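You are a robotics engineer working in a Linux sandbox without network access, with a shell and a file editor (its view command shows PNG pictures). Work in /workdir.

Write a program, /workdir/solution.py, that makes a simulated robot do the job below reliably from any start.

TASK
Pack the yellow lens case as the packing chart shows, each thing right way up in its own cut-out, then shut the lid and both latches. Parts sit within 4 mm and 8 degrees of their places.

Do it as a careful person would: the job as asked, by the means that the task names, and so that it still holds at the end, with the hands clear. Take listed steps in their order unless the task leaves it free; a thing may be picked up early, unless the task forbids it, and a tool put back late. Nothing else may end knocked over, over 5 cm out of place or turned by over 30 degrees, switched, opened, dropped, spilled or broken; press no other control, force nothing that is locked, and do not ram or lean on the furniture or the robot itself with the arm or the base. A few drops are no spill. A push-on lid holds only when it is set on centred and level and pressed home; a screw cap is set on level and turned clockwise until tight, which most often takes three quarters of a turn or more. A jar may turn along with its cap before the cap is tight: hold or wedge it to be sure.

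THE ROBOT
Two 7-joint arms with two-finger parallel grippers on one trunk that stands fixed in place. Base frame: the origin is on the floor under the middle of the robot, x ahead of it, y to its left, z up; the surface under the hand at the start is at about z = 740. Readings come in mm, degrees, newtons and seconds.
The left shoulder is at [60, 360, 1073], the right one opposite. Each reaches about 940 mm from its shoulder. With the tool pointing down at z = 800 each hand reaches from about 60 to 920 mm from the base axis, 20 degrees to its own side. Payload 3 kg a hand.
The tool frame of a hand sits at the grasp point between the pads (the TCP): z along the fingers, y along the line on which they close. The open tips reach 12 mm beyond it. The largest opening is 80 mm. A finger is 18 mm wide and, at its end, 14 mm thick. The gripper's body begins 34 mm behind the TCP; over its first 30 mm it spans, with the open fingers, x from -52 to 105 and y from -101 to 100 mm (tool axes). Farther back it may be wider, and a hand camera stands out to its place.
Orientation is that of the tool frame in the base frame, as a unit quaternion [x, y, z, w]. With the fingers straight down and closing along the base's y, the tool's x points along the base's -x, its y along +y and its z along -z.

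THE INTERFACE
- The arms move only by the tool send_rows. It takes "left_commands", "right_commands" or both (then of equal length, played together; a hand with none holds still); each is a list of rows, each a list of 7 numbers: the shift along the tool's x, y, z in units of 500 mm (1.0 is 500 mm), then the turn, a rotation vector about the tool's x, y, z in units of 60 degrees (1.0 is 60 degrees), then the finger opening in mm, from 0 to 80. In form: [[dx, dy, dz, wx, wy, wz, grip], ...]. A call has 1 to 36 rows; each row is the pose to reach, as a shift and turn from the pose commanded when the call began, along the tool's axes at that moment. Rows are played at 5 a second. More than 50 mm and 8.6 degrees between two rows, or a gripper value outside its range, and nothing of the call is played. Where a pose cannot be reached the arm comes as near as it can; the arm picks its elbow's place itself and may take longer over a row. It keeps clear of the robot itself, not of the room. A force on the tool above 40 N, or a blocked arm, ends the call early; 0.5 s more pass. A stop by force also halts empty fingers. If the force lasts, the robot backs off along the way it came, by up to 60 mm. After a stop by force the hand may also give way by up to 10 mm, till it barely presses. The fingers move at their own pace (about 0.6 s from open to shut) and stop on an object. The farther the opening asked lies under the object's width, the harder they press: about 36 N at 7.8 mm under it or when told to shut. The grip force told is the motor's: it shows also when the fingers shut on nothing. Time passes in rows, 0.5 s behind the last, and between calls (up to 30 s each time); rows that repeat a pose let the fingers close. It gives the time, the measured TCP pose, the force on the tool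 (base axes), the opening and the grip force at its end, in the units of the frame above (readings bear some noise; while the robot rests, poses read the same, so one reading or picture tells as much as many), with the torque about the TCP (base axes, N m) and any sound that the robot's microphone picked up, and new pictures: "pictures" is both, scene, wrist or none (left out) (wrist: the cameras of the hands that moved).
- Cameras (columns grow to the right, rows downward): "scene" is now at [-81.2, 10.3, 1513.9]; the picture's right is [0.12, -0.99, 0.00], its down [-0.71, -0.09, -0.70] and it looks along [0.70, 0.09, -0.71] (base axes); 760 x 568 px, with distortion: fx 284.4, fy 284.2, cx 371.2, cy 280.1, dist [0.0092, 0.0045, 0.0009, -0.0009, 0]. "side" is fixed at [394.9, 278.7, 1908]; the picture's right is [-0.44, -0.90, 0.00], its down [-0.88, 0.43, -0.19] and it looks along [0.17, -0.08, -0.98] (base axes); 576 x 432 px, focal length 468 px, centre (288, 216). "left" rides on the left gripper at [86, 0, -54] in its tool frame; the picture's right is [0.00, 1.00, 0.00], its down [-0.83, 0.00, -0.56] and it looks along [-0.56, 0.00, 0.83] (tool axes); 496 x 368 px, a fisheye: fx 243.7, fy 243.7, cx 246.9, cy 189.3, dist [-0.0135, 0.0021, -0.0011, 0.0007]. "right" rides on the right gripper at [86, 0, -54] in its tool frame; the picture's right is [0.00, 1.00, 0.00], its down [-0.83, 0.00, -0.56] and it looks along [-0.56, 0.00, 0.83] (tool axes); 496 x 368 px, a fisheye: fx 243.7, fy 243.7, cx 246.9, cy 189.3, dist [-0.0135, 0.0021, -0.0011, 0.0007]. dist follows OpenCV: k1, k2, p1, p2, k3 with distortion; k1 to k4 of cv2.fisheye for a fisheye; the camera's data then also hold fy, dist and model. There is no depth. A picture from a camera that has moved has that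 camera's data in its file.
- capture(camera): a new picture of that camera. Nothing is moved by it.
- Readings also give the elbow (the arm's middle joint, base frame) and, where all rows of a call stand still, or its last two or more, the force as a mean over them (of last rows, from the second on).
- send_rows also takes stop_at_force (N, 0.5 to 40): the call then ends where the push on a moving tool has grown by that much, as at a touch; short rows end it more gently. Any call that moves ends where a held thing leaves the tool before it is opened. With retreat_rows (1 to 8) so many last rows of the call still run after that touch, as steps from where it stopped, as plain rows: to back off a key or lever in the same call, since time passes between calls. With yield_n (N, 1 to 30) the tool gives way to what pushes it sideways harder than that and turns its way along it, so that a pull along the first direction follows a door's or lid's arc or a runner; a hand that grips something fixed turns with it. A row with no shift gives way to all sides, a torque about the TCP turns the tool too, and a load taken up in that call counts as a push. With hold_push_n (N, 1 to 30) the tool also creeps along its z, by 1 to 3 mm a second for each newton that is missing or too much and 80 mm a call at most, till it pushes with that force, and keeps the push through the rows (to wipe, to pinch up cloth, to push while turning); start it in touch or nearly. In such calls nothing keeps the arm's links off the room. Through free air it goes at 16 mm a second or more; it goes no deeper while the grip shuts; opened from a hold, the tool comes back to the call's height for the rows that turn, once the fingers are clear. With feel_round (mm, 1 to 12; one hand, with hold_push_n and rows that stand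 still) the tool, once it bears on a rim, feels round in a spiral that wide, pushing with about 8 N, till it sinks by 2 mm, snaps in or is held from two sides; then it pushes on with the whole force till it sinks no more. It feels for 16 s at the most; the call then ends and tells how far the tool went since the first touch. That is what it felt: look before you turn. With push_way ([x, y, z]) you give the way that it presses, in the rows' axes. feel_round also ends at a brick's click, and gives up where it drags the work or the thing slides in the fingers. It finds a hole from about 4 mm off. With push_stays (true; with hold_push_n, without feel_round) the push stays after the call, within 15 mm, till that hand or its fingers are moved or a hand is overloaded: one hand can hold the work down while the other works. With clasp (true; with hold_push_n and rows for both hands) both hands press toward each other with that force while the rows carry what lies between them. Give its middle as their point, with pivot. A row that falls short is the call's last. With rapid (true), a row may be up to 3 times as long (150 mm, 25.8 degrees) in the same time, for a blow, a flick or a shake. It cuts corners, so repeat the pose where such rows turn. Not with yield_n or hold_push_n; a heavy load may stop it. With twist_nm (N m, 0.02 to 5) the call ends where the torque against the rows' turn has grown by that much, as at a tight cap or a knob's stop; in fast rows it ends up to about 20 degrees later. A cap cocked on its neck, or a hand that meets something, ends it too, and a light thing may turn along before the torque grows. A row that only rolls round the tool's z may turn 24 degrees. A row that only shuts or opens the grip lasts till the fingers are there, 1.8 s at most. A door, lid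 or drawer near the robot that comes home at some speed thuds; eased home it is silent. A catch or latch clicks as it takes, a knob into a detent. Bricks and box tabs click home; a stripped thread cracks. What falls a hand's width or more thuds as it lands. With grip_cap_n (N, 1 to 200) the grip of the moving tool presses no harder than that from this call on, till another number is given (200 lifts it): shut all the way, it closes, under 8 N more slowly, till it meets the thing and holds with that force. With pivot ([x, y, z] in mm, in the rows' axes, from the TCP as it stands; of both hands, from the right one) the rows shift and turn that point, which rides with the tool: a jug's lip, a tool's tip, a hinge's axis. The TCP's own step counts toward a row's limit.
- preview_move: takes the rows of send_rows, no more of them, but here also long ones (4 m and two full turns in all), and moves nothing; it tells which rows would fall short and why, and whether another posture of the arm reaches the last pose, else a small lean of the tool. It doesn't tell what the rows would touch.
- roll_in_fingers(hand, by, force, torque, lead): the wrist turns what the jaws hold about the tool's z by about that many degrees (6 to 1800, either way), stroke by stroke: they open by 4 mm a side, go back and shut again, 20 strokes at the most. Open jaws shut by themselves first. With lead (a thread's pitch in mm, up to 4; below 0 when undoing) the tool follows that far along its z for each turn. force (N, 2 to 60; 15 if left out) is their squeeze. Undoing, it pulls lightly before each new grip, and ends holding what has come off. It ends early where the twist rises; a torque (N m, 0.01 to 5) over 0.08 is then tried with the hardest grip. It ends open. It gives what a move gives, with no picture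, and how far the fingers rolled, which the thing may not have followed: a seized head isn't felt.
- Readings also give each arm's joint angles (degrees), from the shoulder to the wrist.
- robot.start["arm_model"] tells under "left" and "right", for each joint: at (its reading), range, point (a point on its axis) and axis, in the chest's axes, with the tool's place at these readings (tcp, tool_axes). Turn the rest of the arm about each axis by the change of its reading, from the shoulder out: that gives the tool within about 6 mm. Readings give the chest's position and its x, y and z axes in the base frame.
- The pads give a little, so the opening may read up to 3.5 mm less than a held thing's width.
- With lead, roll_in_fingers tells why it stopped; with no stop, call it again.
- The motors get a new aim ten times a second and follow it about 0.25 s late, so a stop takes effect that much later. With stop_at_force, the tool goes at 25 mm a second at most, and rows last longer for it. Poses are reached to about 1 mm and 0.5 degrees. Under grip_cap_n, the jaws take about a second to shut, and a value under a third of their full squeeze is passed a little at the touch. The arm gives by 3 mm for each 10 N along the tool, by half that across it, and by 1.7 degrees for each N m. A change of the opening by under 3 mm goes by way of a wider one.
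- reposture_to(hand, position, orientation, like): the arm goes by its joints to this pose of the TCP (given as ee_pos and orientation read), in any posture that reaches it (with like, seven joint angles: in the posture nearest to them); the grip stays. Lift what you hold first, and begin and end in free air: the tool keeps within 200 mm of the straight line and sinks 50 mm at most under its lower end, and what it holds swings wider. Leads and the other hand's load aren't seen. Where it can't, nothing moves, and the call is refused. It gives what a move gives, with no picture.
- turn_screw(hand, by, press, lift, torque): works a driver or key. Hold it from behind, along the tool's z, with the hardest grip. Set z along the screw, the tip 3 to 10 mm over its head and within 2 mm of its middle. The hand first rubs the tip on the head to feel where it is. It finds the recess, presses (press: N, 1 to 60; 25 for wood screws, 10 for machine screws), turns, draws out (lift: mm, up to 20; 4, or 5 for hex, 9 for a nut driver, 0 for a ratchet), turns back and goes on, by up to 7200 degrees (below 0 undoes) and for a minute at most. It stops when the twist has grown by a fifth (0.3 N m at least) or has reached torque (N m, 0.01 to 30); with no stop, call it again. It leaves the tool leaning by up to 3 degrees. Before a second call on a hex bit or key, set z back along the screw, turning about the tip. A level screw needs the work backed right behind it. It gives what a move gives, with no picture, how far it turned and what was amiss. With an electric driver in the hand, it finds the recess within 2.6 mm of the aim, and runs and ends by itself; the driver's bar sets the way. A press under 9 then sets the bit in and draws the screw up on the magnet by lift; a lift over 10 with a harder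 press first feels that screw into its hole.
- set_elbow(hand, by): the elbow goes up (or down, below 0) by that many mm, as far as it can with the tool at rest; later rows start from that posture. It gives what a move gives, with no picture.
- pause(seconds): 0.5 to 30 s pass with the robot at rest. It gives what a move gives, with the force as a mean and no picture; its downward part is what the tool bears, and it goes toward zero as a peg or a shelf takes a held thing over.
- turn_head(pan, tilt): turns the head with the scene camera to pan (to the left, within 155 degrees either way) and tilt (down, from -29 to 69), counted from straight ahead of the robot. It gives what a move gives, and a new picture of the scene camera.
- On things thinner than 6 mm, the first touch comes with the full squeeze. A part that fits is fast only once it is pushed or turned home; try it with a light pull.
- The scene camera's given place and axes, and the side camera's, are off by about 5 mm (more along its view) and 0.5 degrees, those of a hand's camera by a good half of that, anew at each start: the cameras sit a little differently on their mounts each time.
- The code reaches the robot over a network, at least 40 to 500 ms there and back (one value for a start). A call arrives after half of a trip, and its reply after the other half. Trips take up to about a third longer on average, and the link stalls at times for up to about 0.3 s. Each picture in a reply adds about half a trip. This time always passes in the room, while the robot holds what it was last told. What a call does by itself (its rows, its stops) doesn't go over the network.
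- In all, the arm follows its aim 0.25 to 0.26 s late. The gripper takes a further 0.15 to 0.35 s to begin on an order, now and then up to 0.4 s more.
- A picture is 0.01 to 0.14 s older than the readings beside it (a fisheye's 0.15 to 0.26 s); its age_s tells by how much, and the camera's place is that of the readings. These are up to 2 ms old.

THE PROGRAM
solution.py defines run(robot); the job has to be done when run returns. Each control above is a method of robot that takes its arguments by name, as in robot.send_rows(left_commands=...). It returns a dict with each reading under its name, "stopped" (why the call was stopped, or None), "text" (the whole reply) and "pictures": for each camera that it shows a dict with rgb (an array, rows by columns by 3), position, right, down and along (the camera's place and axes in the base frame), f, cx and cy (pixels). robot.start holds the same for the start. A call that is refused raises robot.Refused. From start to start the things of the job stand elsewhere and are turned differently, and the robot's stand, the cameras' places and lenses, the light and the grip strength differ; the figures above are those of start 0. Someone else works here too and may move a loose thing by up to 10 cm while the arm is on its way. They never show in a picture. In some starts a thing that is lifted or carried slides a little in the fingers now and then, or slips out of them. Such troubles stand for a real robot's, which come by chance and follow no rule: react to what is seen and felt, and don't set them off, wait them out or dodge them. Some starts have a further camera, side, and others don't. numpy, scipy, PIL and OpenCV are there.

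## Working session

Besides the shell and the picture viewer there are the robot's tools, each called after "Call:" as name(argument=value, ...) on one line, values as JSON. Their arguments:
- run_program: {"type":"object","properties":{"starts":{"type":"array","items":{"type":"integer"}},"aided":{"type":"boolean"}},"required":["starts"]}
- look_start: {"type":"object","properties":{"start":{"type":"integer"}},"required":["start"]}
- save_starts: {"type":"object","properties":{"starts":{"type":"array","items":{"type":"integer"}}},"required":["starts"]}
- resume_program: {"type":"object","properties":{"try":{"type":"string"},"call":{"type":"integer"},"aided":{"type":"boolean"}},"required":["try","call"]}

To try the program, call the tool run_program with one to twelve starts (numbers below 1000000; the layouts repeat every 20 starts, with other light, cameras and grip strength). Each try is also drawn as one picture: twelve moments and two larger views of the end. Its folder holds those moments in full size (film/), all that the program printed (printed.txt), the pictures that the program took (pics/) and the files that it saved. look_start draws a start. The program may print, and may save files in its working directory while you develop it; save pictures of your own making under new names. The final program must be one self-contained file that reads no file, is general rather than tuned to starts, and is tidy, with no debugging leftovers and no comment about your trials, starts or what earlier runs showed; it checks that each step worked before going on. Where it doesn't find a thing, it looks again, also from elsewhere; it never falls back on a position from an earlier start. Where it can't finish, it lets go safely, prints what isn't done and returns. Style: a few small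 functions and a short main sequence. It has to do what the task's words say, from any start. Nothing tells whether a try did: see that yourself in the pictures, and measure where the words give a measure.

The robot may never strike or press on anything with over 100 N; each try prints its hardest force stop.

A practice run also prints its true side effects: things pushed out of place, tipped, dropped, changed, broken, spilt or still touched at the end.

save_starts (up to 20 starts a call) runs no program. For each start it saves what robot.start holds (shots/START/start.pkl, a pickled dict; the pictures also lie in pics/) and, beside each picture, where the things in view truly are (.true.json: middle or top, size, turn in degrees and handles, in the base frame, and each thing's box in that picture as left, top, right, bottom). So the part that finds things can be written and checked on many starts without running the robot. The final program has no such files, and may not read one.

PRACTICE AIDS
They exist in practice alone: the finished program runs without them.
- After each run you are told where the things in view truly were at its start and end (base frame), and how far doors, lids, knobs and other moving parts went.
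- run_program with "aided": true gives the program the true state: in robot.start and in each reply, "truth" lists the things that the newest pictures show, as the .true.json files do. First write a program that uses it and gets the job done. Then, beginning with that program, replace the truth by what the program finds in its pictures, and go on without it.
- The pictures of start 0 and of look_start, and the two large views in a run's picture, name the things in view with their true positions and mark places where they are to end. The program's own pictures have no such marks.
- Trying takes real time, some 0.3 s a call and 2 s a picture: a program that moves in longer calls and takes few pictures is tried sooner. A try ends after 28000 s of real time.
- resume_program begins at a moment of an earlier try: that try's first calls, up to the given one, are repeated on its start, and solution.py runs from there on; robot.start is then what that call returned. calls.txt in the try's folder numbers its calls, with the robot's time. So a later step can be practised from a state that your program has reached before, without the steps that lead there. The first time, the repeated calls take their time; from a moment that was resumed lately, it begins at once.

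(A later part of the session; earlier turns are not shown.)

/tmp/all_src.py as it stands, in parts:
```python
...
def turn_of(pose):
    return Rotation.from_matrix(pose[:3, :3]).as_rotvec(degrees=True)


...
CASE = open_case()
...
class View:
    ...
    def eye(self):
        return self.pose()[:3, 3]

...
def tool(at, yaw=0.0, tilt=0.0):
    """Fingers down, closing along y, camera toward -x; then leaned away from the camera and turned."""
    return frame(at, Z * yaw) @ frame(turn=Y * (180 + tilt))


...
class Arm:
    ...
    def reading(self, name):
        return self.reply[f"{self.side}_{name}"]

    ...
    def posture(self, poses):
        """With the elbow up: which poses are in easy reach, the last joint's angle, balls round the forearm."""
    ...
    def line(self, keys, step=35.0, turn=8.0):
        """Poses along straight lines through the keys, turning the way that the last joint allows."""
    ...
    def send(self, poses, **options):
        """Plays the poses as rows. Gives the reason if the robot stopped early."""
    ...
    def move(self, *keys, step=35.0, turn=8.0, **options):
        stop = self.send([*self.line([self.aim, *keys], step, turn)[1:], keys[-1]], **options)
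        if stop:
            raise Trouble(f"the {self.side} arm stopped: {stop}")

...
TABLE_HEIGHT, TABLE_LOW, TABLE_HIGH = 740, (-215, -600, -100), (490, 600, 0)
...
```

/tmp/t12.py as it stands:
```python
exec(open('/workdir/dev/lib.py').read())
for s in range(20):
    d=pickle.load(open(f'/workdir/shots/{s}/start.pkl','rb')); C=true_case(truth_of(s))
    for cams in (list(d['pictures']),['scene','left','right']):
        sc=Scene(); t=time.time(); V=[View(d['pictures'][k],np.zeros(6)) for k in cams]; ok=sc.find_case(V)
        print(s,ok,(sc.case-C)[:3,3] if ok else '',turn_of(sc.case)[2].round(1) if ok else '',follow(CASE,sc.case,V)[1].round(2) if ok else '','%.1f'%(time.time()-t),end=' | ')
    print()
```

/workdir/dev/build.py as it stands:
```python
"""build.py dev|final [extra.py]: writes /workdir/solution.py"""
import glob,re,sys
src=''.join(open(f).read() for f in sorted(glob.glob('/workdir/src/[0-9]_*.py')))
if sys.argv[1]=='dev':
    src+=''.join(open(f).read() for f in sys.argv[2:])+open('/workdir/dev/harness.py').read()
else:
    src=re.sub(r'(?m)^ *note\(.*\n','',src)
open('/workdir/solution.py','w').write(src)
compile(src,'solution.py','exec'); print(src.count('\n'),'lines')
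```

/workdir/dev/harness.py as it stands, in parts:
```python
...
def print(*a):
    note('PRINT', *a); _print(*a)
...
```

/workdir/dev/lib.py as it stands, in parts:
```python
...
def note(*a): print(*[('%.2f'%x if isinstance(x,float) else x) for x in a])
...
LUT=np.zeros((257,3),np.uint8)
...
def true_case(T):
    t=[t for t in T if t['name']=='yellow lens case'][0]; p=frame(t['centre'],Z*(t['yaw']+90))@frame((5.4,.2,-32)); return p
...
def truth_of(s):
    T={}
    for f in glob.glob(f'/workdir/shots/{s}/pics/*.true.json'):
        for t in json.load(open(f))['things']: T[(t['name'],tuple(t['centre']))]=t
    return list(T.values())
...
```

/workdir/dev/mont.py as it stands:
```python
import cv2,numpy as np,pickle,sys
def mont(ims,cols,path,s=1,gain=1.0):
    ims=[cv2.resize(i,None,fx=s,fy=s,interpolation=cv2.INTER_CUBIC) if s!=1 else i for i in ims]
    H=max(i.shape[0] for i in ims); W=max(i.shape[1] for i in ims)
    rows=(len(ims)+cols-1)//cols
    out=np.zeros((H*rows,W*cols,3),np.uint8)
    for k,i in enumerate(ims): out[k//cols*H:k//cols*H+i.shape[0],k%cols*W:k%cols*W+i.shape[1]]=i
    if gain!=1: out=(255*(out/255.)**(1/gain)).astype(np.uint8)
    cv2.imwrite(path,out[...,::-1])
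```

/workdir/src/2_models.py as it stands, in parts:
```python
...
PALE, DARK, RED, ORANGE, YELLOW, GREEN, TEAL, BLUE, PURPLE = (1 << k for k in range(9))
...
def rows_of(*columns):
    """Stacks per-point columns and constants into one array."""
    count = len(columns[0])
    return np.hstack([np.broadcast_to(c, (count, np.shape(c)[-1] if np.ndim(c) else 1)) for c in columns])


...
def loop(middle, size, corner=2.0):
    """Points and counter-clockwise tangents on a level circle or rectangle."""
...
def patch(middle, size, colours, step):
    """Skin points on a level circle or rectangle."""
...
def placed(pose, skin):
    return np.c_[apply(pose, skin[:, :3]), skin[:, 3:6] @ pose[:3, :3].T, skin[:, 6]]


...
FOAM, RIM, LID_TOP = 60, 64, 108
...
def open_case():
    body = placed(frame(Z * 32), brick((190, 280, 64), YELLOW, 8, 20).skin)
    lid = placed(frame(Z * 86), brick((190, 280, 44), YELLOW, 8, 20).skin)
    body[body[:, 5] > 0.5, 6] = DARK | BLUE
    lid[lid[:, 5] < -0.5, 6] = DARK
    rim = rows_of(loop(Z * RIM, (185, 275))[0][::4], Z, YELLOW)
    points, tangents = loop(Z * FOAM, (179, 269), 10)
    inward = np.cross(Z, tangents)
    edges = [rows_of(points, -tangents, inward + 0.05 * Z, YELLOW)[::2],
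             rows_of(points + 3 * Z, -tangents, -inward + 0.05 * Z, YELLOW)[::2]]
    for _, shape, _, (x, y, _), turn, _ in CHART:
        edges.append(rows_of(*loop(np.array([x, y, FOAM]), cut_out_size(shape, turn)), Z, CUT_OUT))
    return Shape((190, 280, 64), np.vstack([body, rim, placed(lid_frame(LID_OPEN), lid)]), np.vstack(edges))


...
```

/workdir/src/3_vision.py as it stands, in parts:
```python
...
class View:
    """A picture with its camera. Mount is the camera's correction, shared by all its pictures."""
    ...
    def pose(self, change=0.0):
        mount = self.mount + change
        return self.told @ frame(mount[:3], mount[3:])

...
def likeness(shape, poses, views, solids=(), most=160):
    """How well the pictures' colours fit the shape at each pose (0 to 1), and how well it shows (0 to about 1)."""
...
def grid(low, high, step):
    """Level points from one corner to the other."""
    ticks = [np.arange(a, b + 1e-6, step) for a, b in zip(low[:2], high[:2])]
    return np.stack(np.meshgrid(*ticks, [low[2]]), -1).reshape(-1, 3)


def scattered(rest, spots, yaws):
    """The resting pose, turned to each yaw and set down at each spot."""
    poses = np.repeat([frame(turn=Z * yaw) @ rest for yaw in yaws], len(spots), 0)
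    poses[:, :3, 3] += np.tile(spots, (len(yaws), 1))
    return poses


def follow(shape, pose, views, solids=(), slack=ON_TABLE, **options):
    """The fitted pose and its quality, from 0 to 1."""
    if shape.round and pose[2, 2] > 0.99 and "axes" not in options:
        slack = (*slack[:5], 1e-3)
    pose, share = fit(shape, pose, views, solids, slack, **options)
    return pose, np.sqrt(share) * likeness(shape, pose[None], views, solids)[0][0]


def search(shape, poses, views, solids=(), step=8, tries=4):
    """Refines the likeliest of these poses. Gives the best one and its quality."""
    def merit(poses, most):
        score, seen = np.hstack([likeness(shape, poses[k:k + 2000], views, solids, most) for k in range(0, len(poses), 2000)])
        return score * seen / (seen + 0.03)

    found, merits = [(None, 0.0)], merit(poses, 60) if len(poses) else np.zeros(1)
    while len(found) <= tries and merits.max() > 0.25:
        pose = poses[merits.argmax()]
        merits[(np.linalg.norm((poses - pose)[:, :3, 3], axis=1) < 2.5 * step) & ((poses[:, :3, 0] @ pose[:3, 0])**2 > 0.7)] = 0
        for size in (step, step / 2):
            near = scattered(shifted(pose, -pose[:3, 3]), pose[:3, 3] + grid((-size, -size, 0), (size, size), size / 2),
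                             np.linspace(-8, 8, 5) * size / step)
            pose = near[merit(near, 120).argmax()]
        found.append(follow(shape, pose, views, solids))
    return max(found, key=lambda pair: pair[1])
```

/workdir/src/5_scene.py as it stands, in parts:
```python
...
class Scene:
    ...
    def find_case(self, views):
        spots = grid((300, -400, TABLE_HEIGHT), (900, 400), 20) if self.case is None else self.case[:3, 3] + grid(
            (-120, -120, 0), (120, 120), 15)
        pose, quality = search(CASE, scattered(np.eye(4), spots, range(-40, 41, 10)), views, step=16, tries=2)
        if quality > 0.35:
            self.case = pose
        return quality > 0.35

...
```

```bash
cd /workdir; cat > /tmp/t13.py <<'E'
exec(open('/workdir/dev/lib.py').read())
ims=[]
for s in (2,10,16,17,19,0):
    d=pickle.load(open(f'/workdir/shots/{s}/start.pkl','rb')); C=true_case(truth_of(s))
    V=[View(d['pictures'][k],np.zeros(6)) for k in ('scene','left','right')]
    poses=scattered(np.eye(4),grid((300, -400, TABLE_HEIGHT), (900, 400), 20),range(-40,41,10))
    for most in (60,160):
        sc,seen=likeness(CASE,poses,V,most=most); m=sc*seen/(seen+.03); k=np.argsort(-m)[:3]
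        print(s,most,likeness(CASE,C[None],V,most=most),[((poses[i]-C)[:2,3],turn_of(poses[i])[2].round(),m[i].round(2)) for i in k])
    p,q=search(CASE,poses,V,step=16,tries=2); print('   ',(p-C)[:3,3],turn_of(p),q,follow(CASE,C,V)[1])
    ims.append(LUT[V[0].labels][100:400,180:580])
mont(ims,3,'/workdir/pics/a.png',1.5)
E
python3 /tmp/t13.py
```

```text
2 60 (array([0.81]), array([0.4])) [(array([27.6, -8.2]), np.float64(-10.0), np.float64(0.72)), (array([27.6, -8.2]), np.float64(0.0), np.float64(0.72)), (array([47.6, 11.8]), np.float64(-20.0), np.float64(0.72))]
2 160 (array([0.85]), array([0.33])) [(array([ 7.6, -8.2]), np.float64(-10.0), np.float64(0.68)), (array([27.6, -8.2]), np.float64(-10.0), np.float64(0.68)), (array([27.6, -8.2]), np.float64(0.0), np.float64(0.67))]
    [15.61 -5.45 -0.  ] [  0.    -0.   -10.82] 0.30223357283641167 0.5325352590629395
10 60 (array([0.77]), array([0.43])) [(array([ 37.6, -18.2]), np.float64(0.0), np.float64(0.76)), (array([ 17.6, -18.2]), np.float64(-10.0), np.float64(0.76)), (array([37.6,  1.8]), np.float64(-10.0), np.float64(0.76))]
10 160 (array([0.82]), array([0.4])) [(array([-2.4,  1.8]), np.float64(0.0), np.float64(0.74)), (array([17.6,  1.8]), np.float64(0.0), np.float64(0.69)), (array([ -2.4, -18.2]), np.float64(0.0), np.float64(0.69))]
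    [20.12 -1.88 -0.  ] [-0.   -0.    0.55] 0.3019116825386823 0.6476975118715765
16 60 (array([0.8]), array([0.49])) [(array([27.6, -8.2]), np.float64(0.0), np.float64(0.79)), (array([47.6, 11.8]), np.float64(-10.0), np.float64(0.77)), (array([27.6, -8.2]), np.float64(10.0), np.float64(0.76))]
16 160 (array([0.83]), array([0.45])) [(array([ 7.6, -8.2]), np.float64(10.0), np.float64(0.72)), (array([ 7.6, -8.2]), np.float64(-10.0), np.float64(0.71)), (array([ 7.6, -8.2]), np.float64(0.0), np.float64(0.71))]
    [16.58 -1.91  0.  ] [-0.    0.    1.96] 0.3076321140087698 0.6729858479185282
17 60 (array([0.76]), array([0.42])) [(array([37.6,  1.8]), np.float64(0.0), np.float64(0.77)), (array([17.6,  1.8]), np.float64(0.0), np.float64(0.76)), (array([37.6, 21.8]), np.float64(-20.0), np.float64(0.74))]
17 160 (array([0.81]), array([0.38])) [(array([-2.4,  1.8]), np.float64(0.0), np.float64(0.75)), (array([17.6,  1.8]), np.float64(0.0), np.float64(0.74)), (array([37.6,  1.8]), np.float64(0.0), np.float64(0.7))]
    [19.63  0.92  0.  ] [ 0.   -0.    2.57] 0.2844613732568443 0.6036444333366895
19 60 (array([0.74]), array([0.42])) [(array([27.6, -8.2]), np.float64(0.0), np.float64(0.72)), (array([27.6, -8.2]), np.float64(-10.0), np.float64(0.72)), (array([27.6, 11.8]), np.float64(10.0), np.float64(0.72))]
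19 160 (array([0.82]), array([0.39])) [(array([ 7.6, 11.8]), np.float64(10.0), np.float64(0.7)), (array([ 7.6, -8.2]), np.float64(10.0), np.float64(0.69)), (array([27.6, -8.2]), np.float64(-10.0), np.float64(0.69))]
    [38.64 -0.86  0.  ] [ 0.   -0.    1.39] 0.29398622969116983 0.5291215319280284
0 60 (array([0.67]), array([0.39])) [(array([37.6,  1.8]), np.float64(0.0), np.float64(0.72)), (array([17.6,  1.8]), np.float64(0.0), np.float64(0.72)), (array([17.6,  1.8]), np.float64(-10.0), np.float64(0.67))]
0 160 (array([0.77]), array([0.36])) [(array([17.6,  1.8]), np.float64(0.0), np.float64(0.71)), (array([-2.4,  1.8]), np.float64(0.0), np.float64(0.71)), (array([37.6,  1.8]), np.float64(0.0), np.float64(0.67))]
    [22.65  3.57  0.  ] [-0.   -0.    0.22] 0.4417587904956421 0.4926070800712368
```

View /workdir/pics/a.png

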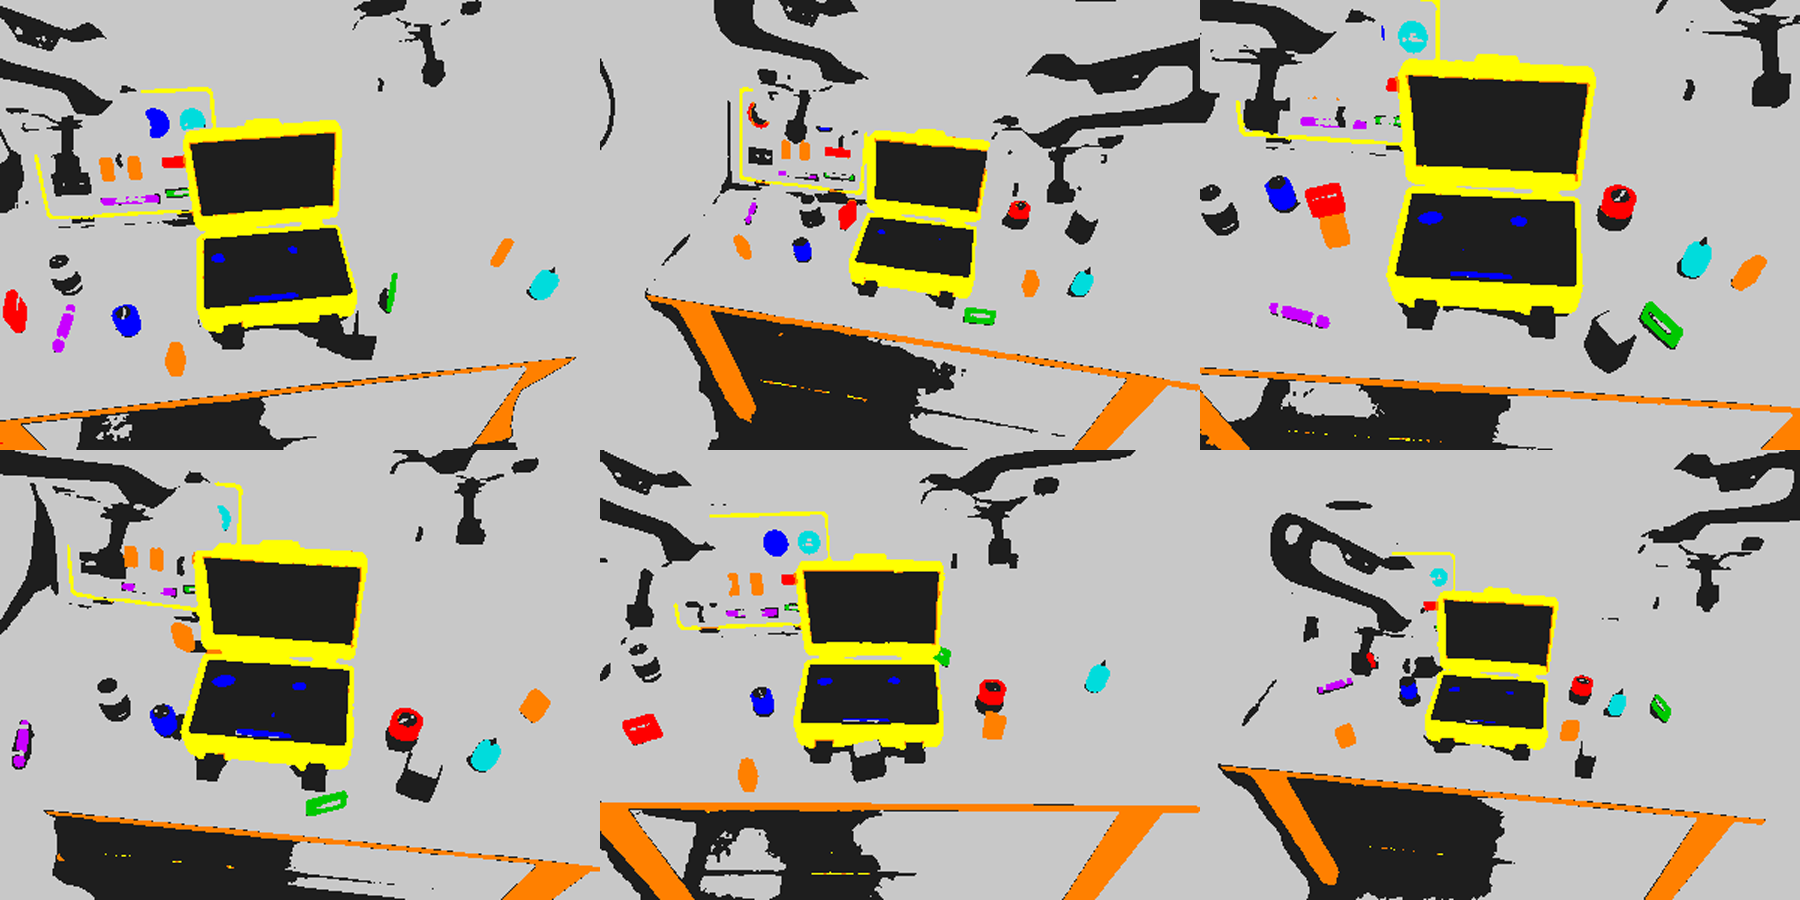

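```bash
cd /workdir; python3 - <<'E'
p='/workdir/src/2_models.py'; s=open(p).read()
s=s.replace('''    lid[lid[:, 5] < -0.5, 6] = DARK
    rim = rows_of(loop(Z * RIM, (185, 275))[0][::4], Z, YELLOW)
''','''    rim = loop(Z * RIM, (185, 275))[0][::3]
    lining = patch(Z * 98, (160, 250), DARK, 20) * (1, 1, 1, 1, 1, -1, 1)
    lid = np.vstack([lid[lid[:, 5] > -0.5], lining, rows_of(rim, -Z, YELLOW)])
''').replace("np.vstack([body, rim, placed(","np.vstack([body, rows_of(rim, Z, YELLOW), placed(")
open(p,'w').write(s)
p='/workdir/src/3_vision.py'; s=open(p).read()
s=s.replace("for size in (step, step / 2):","for size in (step, step, step / 2):").replace("merit(near, 120)","merit(near, 250)").replace("merit(poses, 60)","merit(poses, 100)")
open(p,'w').write(s)
E
sed -i 's/step=16, tries=2/step=16, tries=3/' src/5_scene.py; python3 /tmp/t12.py; python3 dev/build.py dev
```

```text
0 True [ 1.93  3.85 -0.  ] 0.1 0.5 1.4 | 0 True [-2.76  3.81  0.  ] -0.4 0.49 1.0 | 
1 True [-1.89 -4.14 -0.  ] 0.4 0.59 1.4 | 1 True [-1.68 -1.66 -0.  ] 0.3 0.63 1.0 | 
2 True [-0.14  1.21 -0.  ] 0.1 0.64 1.4 | 2 True [ 1.22 -4.62 -0.  ] -0.3 0.56 1.0 | 
3 True [-3.04 -0.19  0.  ] -0.2 0.62 1.3 | 3 True [-3.06 -0.18  0.  ] -0.2 0.83 1.0 | 
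4 True [-2.34  3.04  0.  ] -0.2 0.62 1.4 | 4 True [-2.32  3.04  0.  ] -0.1 0.77 1.1 | 
5 True [3.01 7.53 0.  ] -0.1 0.58 1.4 | 5 True [-3.62 -5.27 -0.  ] -0.1 0.53 1.0 | 
6 True [ 1.43  7.   -0.  ] -0.0 0.51 1.3 | 6 True [ 1.42  6.94 -0.  ] 0.1 0.52 1.0 | 
7 True [-2.03 -3.23  0.  ] -0.0 0.52 1.3 | 7 True [-1.35 -3.44 -0.  ] -0.1 0.49 0.9 | 
8 True [ 0.24 -5.11  0.  ] 0.1 0.53 1.2 | 8 True [ 0.25 -5.14 -0.  ] 0.1 0.59 0.9 | 
9 True [-3.11 -2.14  0.  ] 0.1 0.5 1.1 | 9 True [-3.13 -2.1   0.  ] 0.1 0.6 1.0 | 
10 True [-1.6   0.02  0.  ] -0.2 0.66 1.3 | 10 True [-0.64 -2.09 -0.  ] 0.1 0.67 1.0 | 
11 True [ 4.66  1.88 -0.  ] -0.0 0.53 1.3 | 11 True [ 4.64  1.95 -0.  ] -0.1 0.6 1.0 | 
12 True [ 0.07  1.07 -0.  ] 0.0 0.57 1.1 | 12 True [-0.3   1.04 -0.  ] -0.2 0.58 0.8 | 
13 True [ 1.82 -1.02  0.  ] 0.1 0.7 1.2 | 13 True [ 2.23 -4.57  0.  ] 0.2 0.63 0.9 | 
14 True [-0.6   3.16  0.  ] -0.2 0.52 1.1 | 14 True [-0.74  5.13  0.  ] -0.3 0.59 0.8 | 
15 True [ 1.61  3.02 -0.  ] -0.1 0.59 1.1 | 15 True [ 1.84  3.28 -0.  ] -0.0 0.58 0.9 | 
16 True [-1.38 -3.26  0.  ] 0.0 0.52 1.1 | 16 True [-1.43 -1.15  0.  ] -0.1 0.66 0.9 | 
17 True [-5.68  0.22  0.  ] 0.0 0.6 1.1 | 17 True [ 2.35  0.35 -0.  ] -0.1 0.58 0.8 | 
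18 True [1.47 4.11 0.  ] 0.0 0.62 1.1 | 18 True [1.77 4.49 0.  ] 0.0 0.66 0.8 | 
19 True [-1.37  0.03 -0.  ] 0.3 0.55 1.1 | 19 True [0.34 1.52 0.  ] 1.3 0.54 0.9 | 
1258 lines
```

```bash
cd /workdir; wc -l src/*
```

```text
   99 src/1_geometry.py
  184 src/2_models.py
  216 src/3_vision.py
  130 src/4_arm.py
  117 src/5_scene.py
  127 src/7_plan.py
  341 src/8_steps.py
 1214 total
```

Call:
run_program(starts=[26,21], aided=true)

```text
start 26: the program ran to its end; ended at 23 s after 11 calls; force stops 0; side effects: none; picture: runs/007_start26/film.png
truly, at the start (base frame, mm): wide lens middle [642.0, -220.0, 770.0], turned -17.0 degrees; portrait lens middle [574.0, 366.0, 778.0], turned -156.0 degrees; fisheye lens middle [431.0, 239.0, 765.0], turned 82.0 degrees; air blower middle [619.0, -355.0, 783.0], turned 177.0 degrees; flash unit middle [509.0, -234.0, 777.0], turned 20.0 degrees; orange battery middle [686.0, -435.0, 767.0], turned -97.0 degrees; orange battery middle [738.0, 465.0, 767.0], turned 119.0 degrees; filter wallet middle [617.0, 291.0, 769.0], turned 136.0 degrees; card holder middle [497.0, -315.0, 763.0], turned 53.0 degrees; lens brush middle [531.0, 262.0, 751.0], turned -56.0 degrees; lens case lid middle [713.0, 48.0, 898.0], turned to 100.0 degrees (shut 0.0, open 100.0); left lens case latch middle [431.0, 133.0, 776.0], turned to 70.0 degrees (shut 0.0, open 70.0); yellow lens case middle [557.0, 48.0, 772.0], turned -90.0 degrees; right lens case latch middle [431.0, -37.0, 776.0], turned to 70.0 degrees (shut 0.0, open 70.0)
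truly, at the end (base frame, mm): wide lens middle [642.0, -220.0, 770.0], turned -17.0 degrees; portrait lens middle [574.0, 366.0, 778.0], turned -156.0 degrees; fisheye lens middle [431.0, 239.0, 765.0], turned 82.0 degrees; air blower middle [619.0, -355.0, 783.0], turned 177.0 degrees; flash unit middle [509.0, -234.0, 777.0], turned 20.0 degrees; orange battery middle [686.0, -435.0, 767.0], turned -97.0 degrees; orange battery middle [738.0, 465.0, 767.0], turned 119.0 degrees; filter wallet middle [617.0, 291.0, 769.0], turned 136.0 degrees; card holder middle [497.0, -315.0, 763.0], turned 53.0 degrees; lens brush middle [531.0, 262.0, 751.0], turned -56.0 degrees; left lens case latch middle [431.0, 133.0, 776.0], turned to 70.0 degrees (shut 0.0, open 70.0); yellow lens case middle [557.0, 48.0, 772.0], turned -90.0 degrees
truly, parts that move: lens case lid turns from 0 (shut) to 100 (open) degrees: 100 at the start, 100 to 100 on the way, 100 at the end; left lens case latch turns from 0 (shut) to 70 (open) degrees: 70 at the start, 70 to 70 on the way, 70 at the end; right lens case latch turns from 0 (shut) to 70 (open) degrees: 70 at the start, 70 to 70 on the way, 70 at the end
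Not done: the left arm stopped: stopped in row 12 (left hand): the arm was blocked; the commanded pose is now the measured one.
Traceback (most recent call last):
  File "solution.py", line 1254, in run
    _run(_Spy(robot))
    ~~~~^^^^^^^^^^^^^
  File "solution.py", line 1214, in run
    job.park(arm)
    ~~~~~~~~^^^^^
  File "solution.py", line 896, in park
    arm.move(*route(self.scene, arm, rest, self.scene.obstacles()))
    ~~~~~~~~^^^^^^^^^^^^^^^^^^^^^^^^^^^^^^^^^^^^^^^^^^^^^^^^^^^^^^^
  File "solution.py", line 603, in move
    raise Trouble(f"the {self.side} arm stopped: {stop}")
<run_path>.Trouble: the left arm stopped: stopped in row 3 (left hand): the arm was blocked; the commanded pose is now the measured one

start 21: the program ran to its end; ended at 26 s after 11 calls; force stops 0; side effects: none; picture: runs/007_start21/film.png
truly, at the start (base frame, mm): wide lens middle [592.0, -267.0, 770.0], turned -110.0 degrees; portrait lens middle [718.0, 237.0, 778.0], turned 50.0 degrees; fisheye lens middle [501.0, 174.0, 765.0], turned 68.0 degrees; air blower middle [552.0, -370.0, 783.0], turned -106.0 degrees; flash unit middle [724.0, -276.0, 777.0], turned 63.0 degrees; orange battery middle [426.0, -220.0, 767.0], turned -12.0 degrees; orange battery middle [577.0, 197.0, 767.0], turned -2.0 degrees; filter wallet middle [433.0, 238.0, 769.0], turned -173.0 degrees; card holder middle [470.0, -347.0, 763.0], turned 76.0 degrees; lens brush middle [398.0, 88.0, 751.0], turned -38.0 degrees; lens case lid middle [713.0, -52.0, 898.0], turned to 100.0 degrees (shut 0.0, open 100.0); left lens case latch middle [431.0, 33.0, 776.0], turned to 70.0 degrees (shut 0.0, open 70.0); right lens case latch middle [431.0, -137.0, 776.0], turned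 to 70.0 degrees (shut 0.0, open 70.0); yellow lens case middle [557.0, -52.0, 772.0], turned -90.0 degrees; packing chart middle [917.0, 259.0, 873.0], turned -86.0 degrees
truly, at the end (base frame, mm): wide lens middle [592.0, -267.0, 770.0], turned -110.0 degrees; portrait lens middle [718.0, 237.0, 778.0], turned 50.0 degrees; fisheye lens middle [501.0, 174.0, 765.0], turned 68.0 degrees; air blower middle [552.0, -370.0, 783.0], turned -106.0 degrees; flash unit middle [724.0, -276.0, 777.0], turned 63.0 degrees; orange battery middle [426.0, -220.0, 767.0], turned -12.0 degrees; orange battery middle [577.0, 197.0, 767.0], turned -2.0 degrees; filter wallet middle [433.0, 238.0, 769.0], turned -173.0 degrees; card holder middle [470.0, -347.0, 763.0], turned 76.0 degrees; lens brush middle [398.0, 88.0, 751.0], turned -38.0 degrees; left lens case latch middle [431.0, 33.0, 776.0], turned to 70.0 degrees (shut 0.0, open 70.0); yellow lens case middle [557.0, -52.0, 772.0], turned -90.0 degrees; lens case lid middle [713.0, -52.0, 898.0], turned to 100.0 degrees (shut 0.0, open 100.0); right lens case latch middle [431.0, -137.0, 776.0], turned to 70.0 degrees (shut 0.0, open 70.0)
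truly, parts that move: lens case lid turns from 0 (shut) to 100 (open) degrees: 100 at the start, 100 to 100 on the way, 100 at the end; left lens case latch turns from 0 (shut) to 70 (open) degrees: 70 at the start, 70 to 70 on the way, 70 at the end; right lens case latch turns from 0 (shut) to 70 (open) degrees: 70 at the start, 70 to 70 on the way, 70 at the end
Not done: the left arm stopped: stopped in row 10 (left hand): the arm was blocked (forearm on something outside); the commanded pose is now the measured one.
Traceback (most recent call last):
  File "solution.py", line 1254, in run
    _run(_Spy(robot))
    ~~~~^^^^^^^^^^^^^
  File "solution.py", line 1214, in run
    job.park(arm)
    ~~~~~~~~^^^^^
  File "solution.py", line 896, in park
    arm.move(*route(self.scene, arm, rest, self.scene.obstacles()))
    ~~~~~~~~^^^^^^^^^^^^^^^^^^^^^^^^^^^^^^^^^^^^^^^^^^^^^^^^^^^^^^^
  File "solution.py", line 603, in move
    raise Trouble(f"the {self.side} arm stopped: {stop}")
<run_path>.Trouble: the left arm stopped: stopped in row 2 (left hand): the arm was blocked (forearm on something outside); the commanded pose is now the measured one
```

```bash
cd /workdir; ls runs; for d in $(ls -d runs/* | tail -2); do echo $d; cat $d/notes.txt | cut -c1-200; done
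```

```text
002_start12
003_start6
004_start6
005_start6
006_start6
007_start21
007_start26
runs/007_start21
#10 24s STOP stopped in row 10 (left hand): the arm was blocked (forearm on something outside); the commanded pose is now the measured one
#10 24s PRINT Not done: the left arm stopped: stopped in row 10 (left hand): the arm was blocked (forearm on something outside); the commanded pose is now the measured one.
#11 26s STOP stopped in row 2 (left hand): the arm was blocked (forearm on something outside); the commanded pose is now the measured one
#11 26s PRINT Traceback (most recent call last):
  File "solution.py", line 1254, in run
    _run(_Spy(robot))
    ~~~~^^^^^^^^^^^^^
  File "solution.py", line 1214, in run
    job.park(arm)
    ~~~~~~~~^^^^^
  File "solution.py", line 896, in park
    arm.move(*route(self.scene, arm, rest, self.scene.obstacles()))
    ~~~~~~~~^^^^^^^^^^^^^^^^^^^^^^^^^^^^^^^^^^^^^^^^^^^^^^^^^^^^^^^
  File "solution.py", line 603, in move
    raise Trouble(f"the {self.side} arm stopped: {stop}")
<run_path>.Trouble: the left arm stopped: stopped in row 2 (left hand): the arm was blocked (forearm on something outside); the commanded pose is now the measured one

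#11 26s cpu 1.63
runs/007_start26
#10 22s STOP stopped in row 12 (left hand): the arm was blocked; the commanded pose is now the measured one
#10 22s PRINT Not done: the left arm stopped: stopped in row 12 (left hand): the arm was blocked; the commanded pose is now the measured one.
#11 23s STOP stopped in row 3 (left hand): the arm was blocked; the commanded pose is now the measured one
#11 23s PRINT Traceback (most recent call last):
  File "solution.py", line 1254, in run
    _run(_Spy(robot))
    ~~~~^^^^^^^^^^^^^
  File "solution.py", line 1214, in run
    job.park(arm)
    ~~~~~~~~^^^^^
  File "solution.py", line 896, in park
    arm.move(*route(self.scene, arm, rest, self.scene.obstacles()))
    ~~~~~~~~^^^^^^^^^^^^^^^^^^^^^^^^^^^^^^^^^^^^^^^^^^^^^^^^^^^^^^^
  File "solution.py", line 603, in move
    raise Trouble(f"the {self.side} arm stopped: {stop}")
<run_path>.Trouble: the left arm stopped: stopped in row 3 (left hand): the arm was blocked; the commanded pose is now the measured one

#11 23s cpu 1.65
```

```bash
cd /workdir; cat > dev/calls.py <<'E'
import pickle,sys,numpy as np
from scipy.spatial.transform import Rotation as R
np.set_printoptions(precision=1,suppress=True,linewidth=200)
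L=pickle.load(open(sys.argv[1]+'/log.pkl','rb')); a=int(sys.argv[2]); b=int(sys.argv[3])
for i,(n,kw,r) in enumerate(L):
    if a<=i<=b:
        h='left' if 'left_commands' in kw else 'right'
        if n=='send_rows':
            m=R.from_quat(r[h+'_orientation']).as_matrix()
            print(i,'%.0fs'%r['clock'],h,len(kw[h+'_commands']),'rows',{k:v for k,v in kw.items() if 'comm' not in k} or '',r[h+'_ee_pos'],'yaw %.0f tilt %.0f'%(np.degrees(np.arctan2(-m[0,1],m[1,1])),np.degrees(np.arctan2(m[2,0],-m[2,2]))),'F',r[h+'_ft_force'],'w',r[h+'_grip_width'],*(['q',np.array(r[h+'_joint angles']),'E',r[h+'_elbow']] if len(sys.argv)>4 else []),(r['stopped'] or '')[:70])
        else: print(i,n,kw)
E
python3 dev/calls.py runs/007_start21 0 11 q;python3 dev/calls.py runs/007_start26 0 11 q; ls -la --time-style=full-iso runs/007*/log.pkl
```

```text
0 start {}
1 3s left 3 rows  [561.6, 157.6, 1081.3] yaw 0 tilt -0 F [0.1, 0.1, 0.0] w 79.9 q [ 17.8  -1.6   4.2 118.9   0.1  62.6  21.9] E [129.1, 331.4, 1390.6] 
2 4s right 3 rows  [451.7, -348.9, 1079.4] yaw -0 tilt 0 F [0.2, -0.3, 0.9] w 80.1 q [  1.6 -27.8   0.1 145.4   0.   62.4   1.6] E [-13.3, -364.4, 1391.4] 
3 6s right 6 rows  [378.6, -489.0, 1089.7] yaw -0 tilt 0 F [0.6, 0.5, 0.0] w 80.1 q [ -7.8 -38.9 -12.6 151.1  -8.5  67.4 -14.4] E [-76.1, -359.3, 1371.2] 
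4 9s left 8 rows  [518.5, -28.6, 938.0] yaw -0 tilt 10 F [0.2, 0.3, 0.2] w 79.9 q [ 27.7  22.1  12.  108.    2.1  58.1  37.9] E [224.9, 254.4, 1334.3] 
5 capture {'camera': 'left'}
6 13s left 15 rows  [518.6, -19.4, 929.7] yaw -90 tilt 25 F [0.0, 0.5, -0.6] w 79.9 q [ 28.3  28.5  19.1 100.  -27.1  74.1 -31. ] E [239.7, 233.2, 1313.1] 
7 capture {'camera': 'left'}
8 20s left 27 rows  [509.5, -69.9, 941.0] yaw 80 tilt -10 F [0.0, -0.4, -0.1] w 79.9 q [ 78.5  28.9 -36.9 104.5  10.3  58.  118.6] E [149.8, 162.3, 1317.7] 
9 capture {'camera': 'left'}
10 24s left 16 rows  [440.9, 164.0, 1014.9] yaw 38 tilt -5 F [-0.2, -0.4, -0.6] w 79.9 q [ 68.9 -22.3 -39.6 146.  -24.3  52.1  84.9] E [87.5, 438.2, 1389.9] stopped in row 10 (left hand): the arm was blocked (forearm on somethi
11 26s left 9 rows  [437.3, 174.4, 1015.8] yaw 36 tilt -5 F [0.2, -0.7, 0.7] w 79.9 q [ 63.6 -22.9 -35.5 147.4 -23.1  52.1  80.7] E [75.6, 438.7, 1389.3] stopped in row 2 (left hand): the arm was blocked (forearm on somethin
0 start {}
1 2s left 2 rows  [500.0, 207.7, 1096.0] yaw -0 tilt 0 F [-0.2, 0.0, 0.0] w 80.3 q [  9.7 -15.4   8.8 131.5   2.6  63.7  17. ] E [57.3, 348.2, 1398.7] 
2 3s right 2 rows  [530.3, -195.9, 1105.3] yaw -0 tilt 0 F [0.3, -0.2, 0.1] w 79.9 q [ 13.6 -10.    5.4 124.7   1.   65.2  18.5] E [82.3, -344.9, 1397.1] 
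3 6s right 9 rows  [381.0, -392.5, 1089.7] yaw -0 tilt 0 F [0.7, 0.2, -0.6] w 79.9 q [  3.5 -42.9  -8.2 154.1  -5.9  68.6  -0.4] E [-95.8, -381.0, 1362.9] 
4 8s left 8 rows  [523.4, 64.9, 936.6] yaw 0 tilt 10 F [0.0, -0.3, -0.1] w 80.3 q [ 16.1  14.8  15.6 119.3   1.7  55.   30.4] E [204.6, 293.5, 1358.6] 
5 capture {'camera': 'left'}
6 12s left 15 rows  [521.0, 77.8, 930.1] yaw -90 tilt 25 F [0.0, -1.0, -0.3] w 80.3 q [ 17.2  18.7  21.4 115.5 -28.5  66.5 -35.6] E [217.6, 278.4, 1349.9] 
7 capture {'camera': 'left'}
8 18s left 27 rows  [510.6, 27.9, 940.6] yaw 80 tilt -10 F [0.6, 0.6, -0.8] w 80.3 q [ 69.   16.1 -31.5 120.2  -0.4  50.8 118.1] E [156.1, 230.1, 1356.4] 
9 capture {'camera': 'left'}
10 22s left 16 rows  [419.8, 340.1, 1039.8] yaw 25 tilt -3 F [-0.8, -0.4, 0.9] w 80.3 q [ 47.7 -43.9 -41.9 154.4 -33.6  62.9  55. ] E [-16.0, 525.8, 1343.5] stopped in row 12 (left hand): the arm was blocked; the commanded pose
11 23s left 6 rows  [413.2, 366.4, 1048.0] yaw 20 tilt -3 F [0.4, -0.4, -0.1] w 80.3 q [ 45.3 -47.4 -42.6 154.3 -35.2  66.3  48. ] E [-35.4, 535.0, 1330.7] stopped in row 3 (left hand): the arm was blocked; the commanded pose 
-rw-r--r-- 1 agent agent 2152417 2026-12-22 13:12:01.835727473 +0000 runs/007_start21/log.pkl
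-rw-r--r-- 1 agent agent 2069420 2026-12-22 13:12:00.537038895 +0000 runs/007_start26/log.pkl
```

View /workdir/runs/007_start21/film.png

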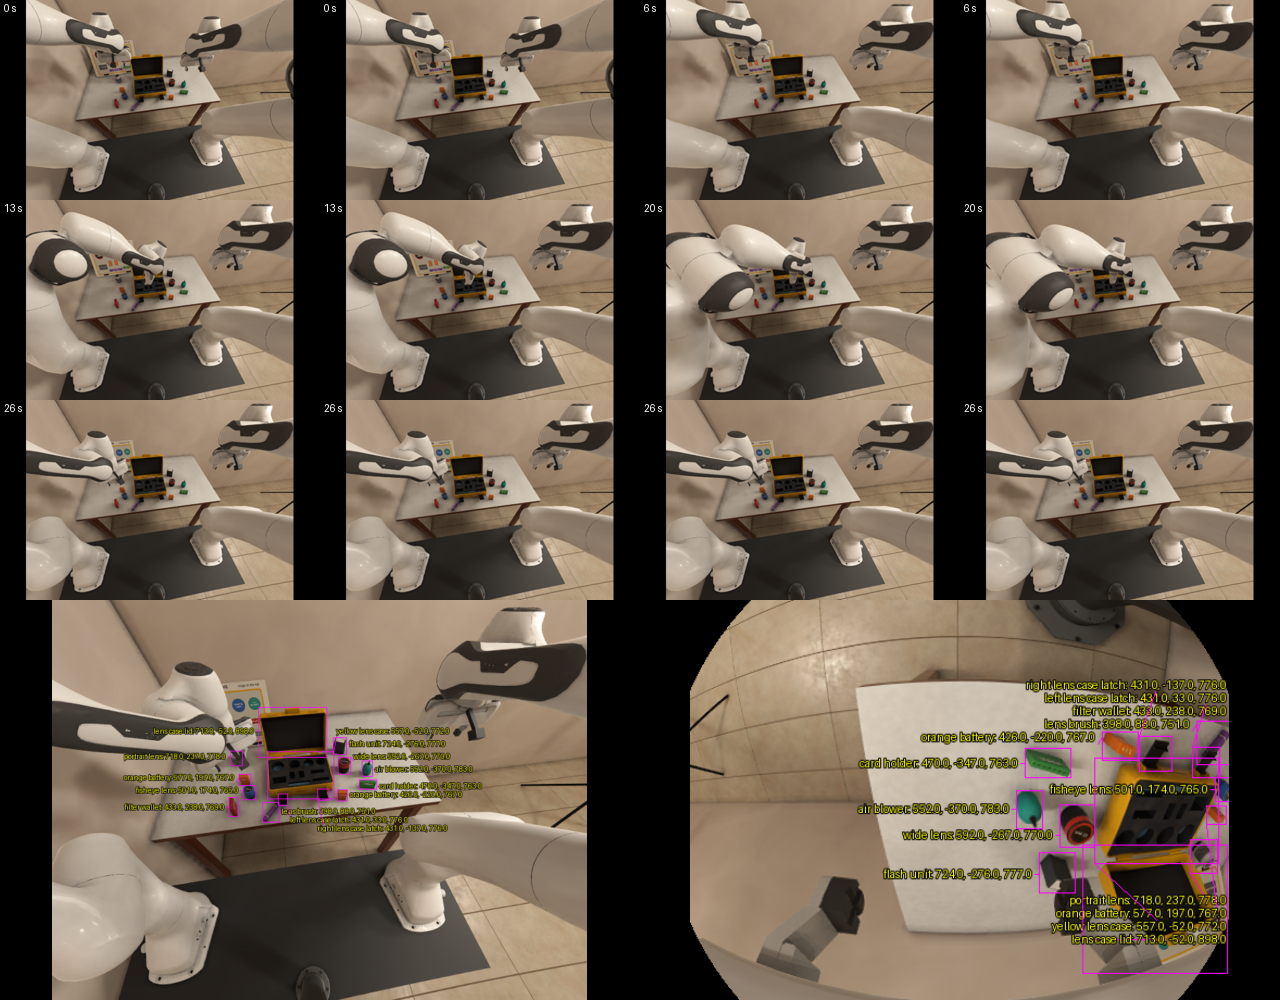

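```bash
cd /workdir; cat > dev/x1.py <<'E'


def run(robot):
    job = Job(robot); arm = job.arms[1]
    def q(tag):
        note(tag, arm.reading('ee_pos'), np.array(arm.reading('joint angles')), arm.reading('elbow'), 'twist', arm.posture(arm.aim[None])[1], 'wrist', arm.posture(arm.aim[None])[2][0,0])
    def go(at, yaw, tilt):
        arm.send([*arm.line([arm.aim, tool(at, yaw, tilt)])[1:]]); q('go %d %d' % (yaw, tilt))
    def call(name, **kw):
        r = getattr(robot, name)(hand='right', **kw); arm.reply = r; q(name + str(kw.get('by', ''))); note(r['text'][-200:].replace('\n', '|')) if name == 'xx' else 0
    job.arms[0].move(tool((450, 400, 1100)))
    rest = (380, -400, 1090)
    go(rest, 0, 0); go((500, -20, 1000), 0, 0)
    for yaw in (-20, -40, -55, -70): go((500, -20, 1000), yaw, 0)
    go(rest, 0, 0); call('set_elbow', by=100); go((500, -20, 1000), 0, 0)
    for yaw in (60, 120, 180, 215): go((500, -20, 1000), yaw, 0)
    go(rest, 0, 0); call('set_elbow', by=100)
    go((500, -20, 1000), -80, 0); go((460, -200, 1050), 0, 0); call('set_elbow', by=100)
    j = list(arm.reading('joint angles')); j[0] += j[2]; j[2] = 0
    call('reposture_to', position=arm.reading('ee_pos'), orientation=arm.reading('orientation'), like=j); arm.aim = arm.pose()
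    for yaw, tilt in ((90, 45), (0, 0), (-80, 45), (0, 0), (180, 45), (0, 0), (0, 45), (0, -30)):
        go((520, -330, 950), yaw, tilt)
    go(rest, 0, 0)
    r = robot.preview_move(right_commands=[[-1.2, 0, 0, 0, 0, 0, 80], [-1.5, 0, 0, 0, 0, 0, 80]]); note(r)
    for at, yaw, tilt in (((320, -480, 900), 0, 0), ((300, -380, 900), 0, 0), ((280, -380, 900), 0, 0), ((860, -400, 900), 0, 0), ((875, -400, 900), 0, 0)):
        go(at, yaw, tilt)
    go(rest, 0, 0)
E
python3 dev/build.py dev dev/x1.py
```

```text
1285 lines
```

Call:
run_program(starts=[26], aided=true)

```text
start 26: the program ran to its end; ended at 107 s after 37 calls; force stops 0; side effects: none; picture: runs/008_start26/film.png
truly, at the start (base frame, mm): wide lens middle [642.0, -220.0, 770.0], turned -17.0 degrees; portrait lens middle [574.0, 366.0, 778.0], turned -156.0 degrees; fisheye lens middle [431.0, 239.0, 765.0], turned 82.0 degrees; air blower middle [619.0, -355.0, 783.0], turned 177.0 degrees; flash unit middle [509.0, -234.0, 777.0], turned 20.0 degrees; orange battery middle [686.0, -435.0, 767.0], turned -97.0 degrees; orange battery middle [738.0, 465.0, 767.0], turned 119.0 degrees; filter wallet middle [617.0, 291.0, 769.0], turned 136.0 degrees; card holder middle [497.0, -315.0, 763.0], turned 53.0 degrees; lens brush middle [531.0, 262.0, 751.0], turned -56.0 degrees; lens case lid middle [713.0, 48.0, 898.0], turned to 100.0 degrees (shut 0.0, open 100.0); left lens case latch middle [431.0, 133.0, 776.0], turned to 70.0 degrees (shut 0.0, open 70.0); yellow lens case middle [557.0, 48.0, 772.0], turned -90.0 degrees; right lens case latch middle [431.0, -37.0, 776.0], turned to 70.0 degrees (shut 0.0, open 70.0)
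truly, at the end (base frame, mm): wide lens middle [642.0, -220.0, 770.0], turned -17.0 degrees; portrait lens middle [574.0, 366.0, 778.0], turned -156.0 degrees; fisheye lens middle [431.0, 239.0, 765.0], turned 82.0 degrees; air blower middle [619.0, -355.0, 783.0], turned 177.0 degrees; flash unit middle [509.0, -234.0, 777.0], turned 20.0 degrees; orange battery middle [686.0, -435.0, 767.0], turned -97.0 degrees; orange battery middle [738.0, 465.0, 767.0], turned 119.0 degrees; filter wallet middle [617.0, 291.0, 769.0], turned 136.0 degrees; card holder middle [497.0, -315.0, 763.0], turned 53.0 degrees; lens brush middle [531.0, 262.0, 751.0], turned -56.0 degrees; left lens case latch middle [431.0, 133.0, 776.0], turned to 70.0 degrees (shut 0.0, open 70.0)
truly, parts that move: lens case lid turns from 0 (shut) to 100 (open) degrees: 100 at the start, 100 to 100 on the way, 100 at the end; left lens case latch turns from 0 (shut) to 70 (open) degrees: 70 at the start, 70 to 70 on the way, 70 at the end; right lens case latch turns from 0 (shut) to 70 (open) degrees: 70 at the start, 70 to 70 on the way, 70 at the end
```

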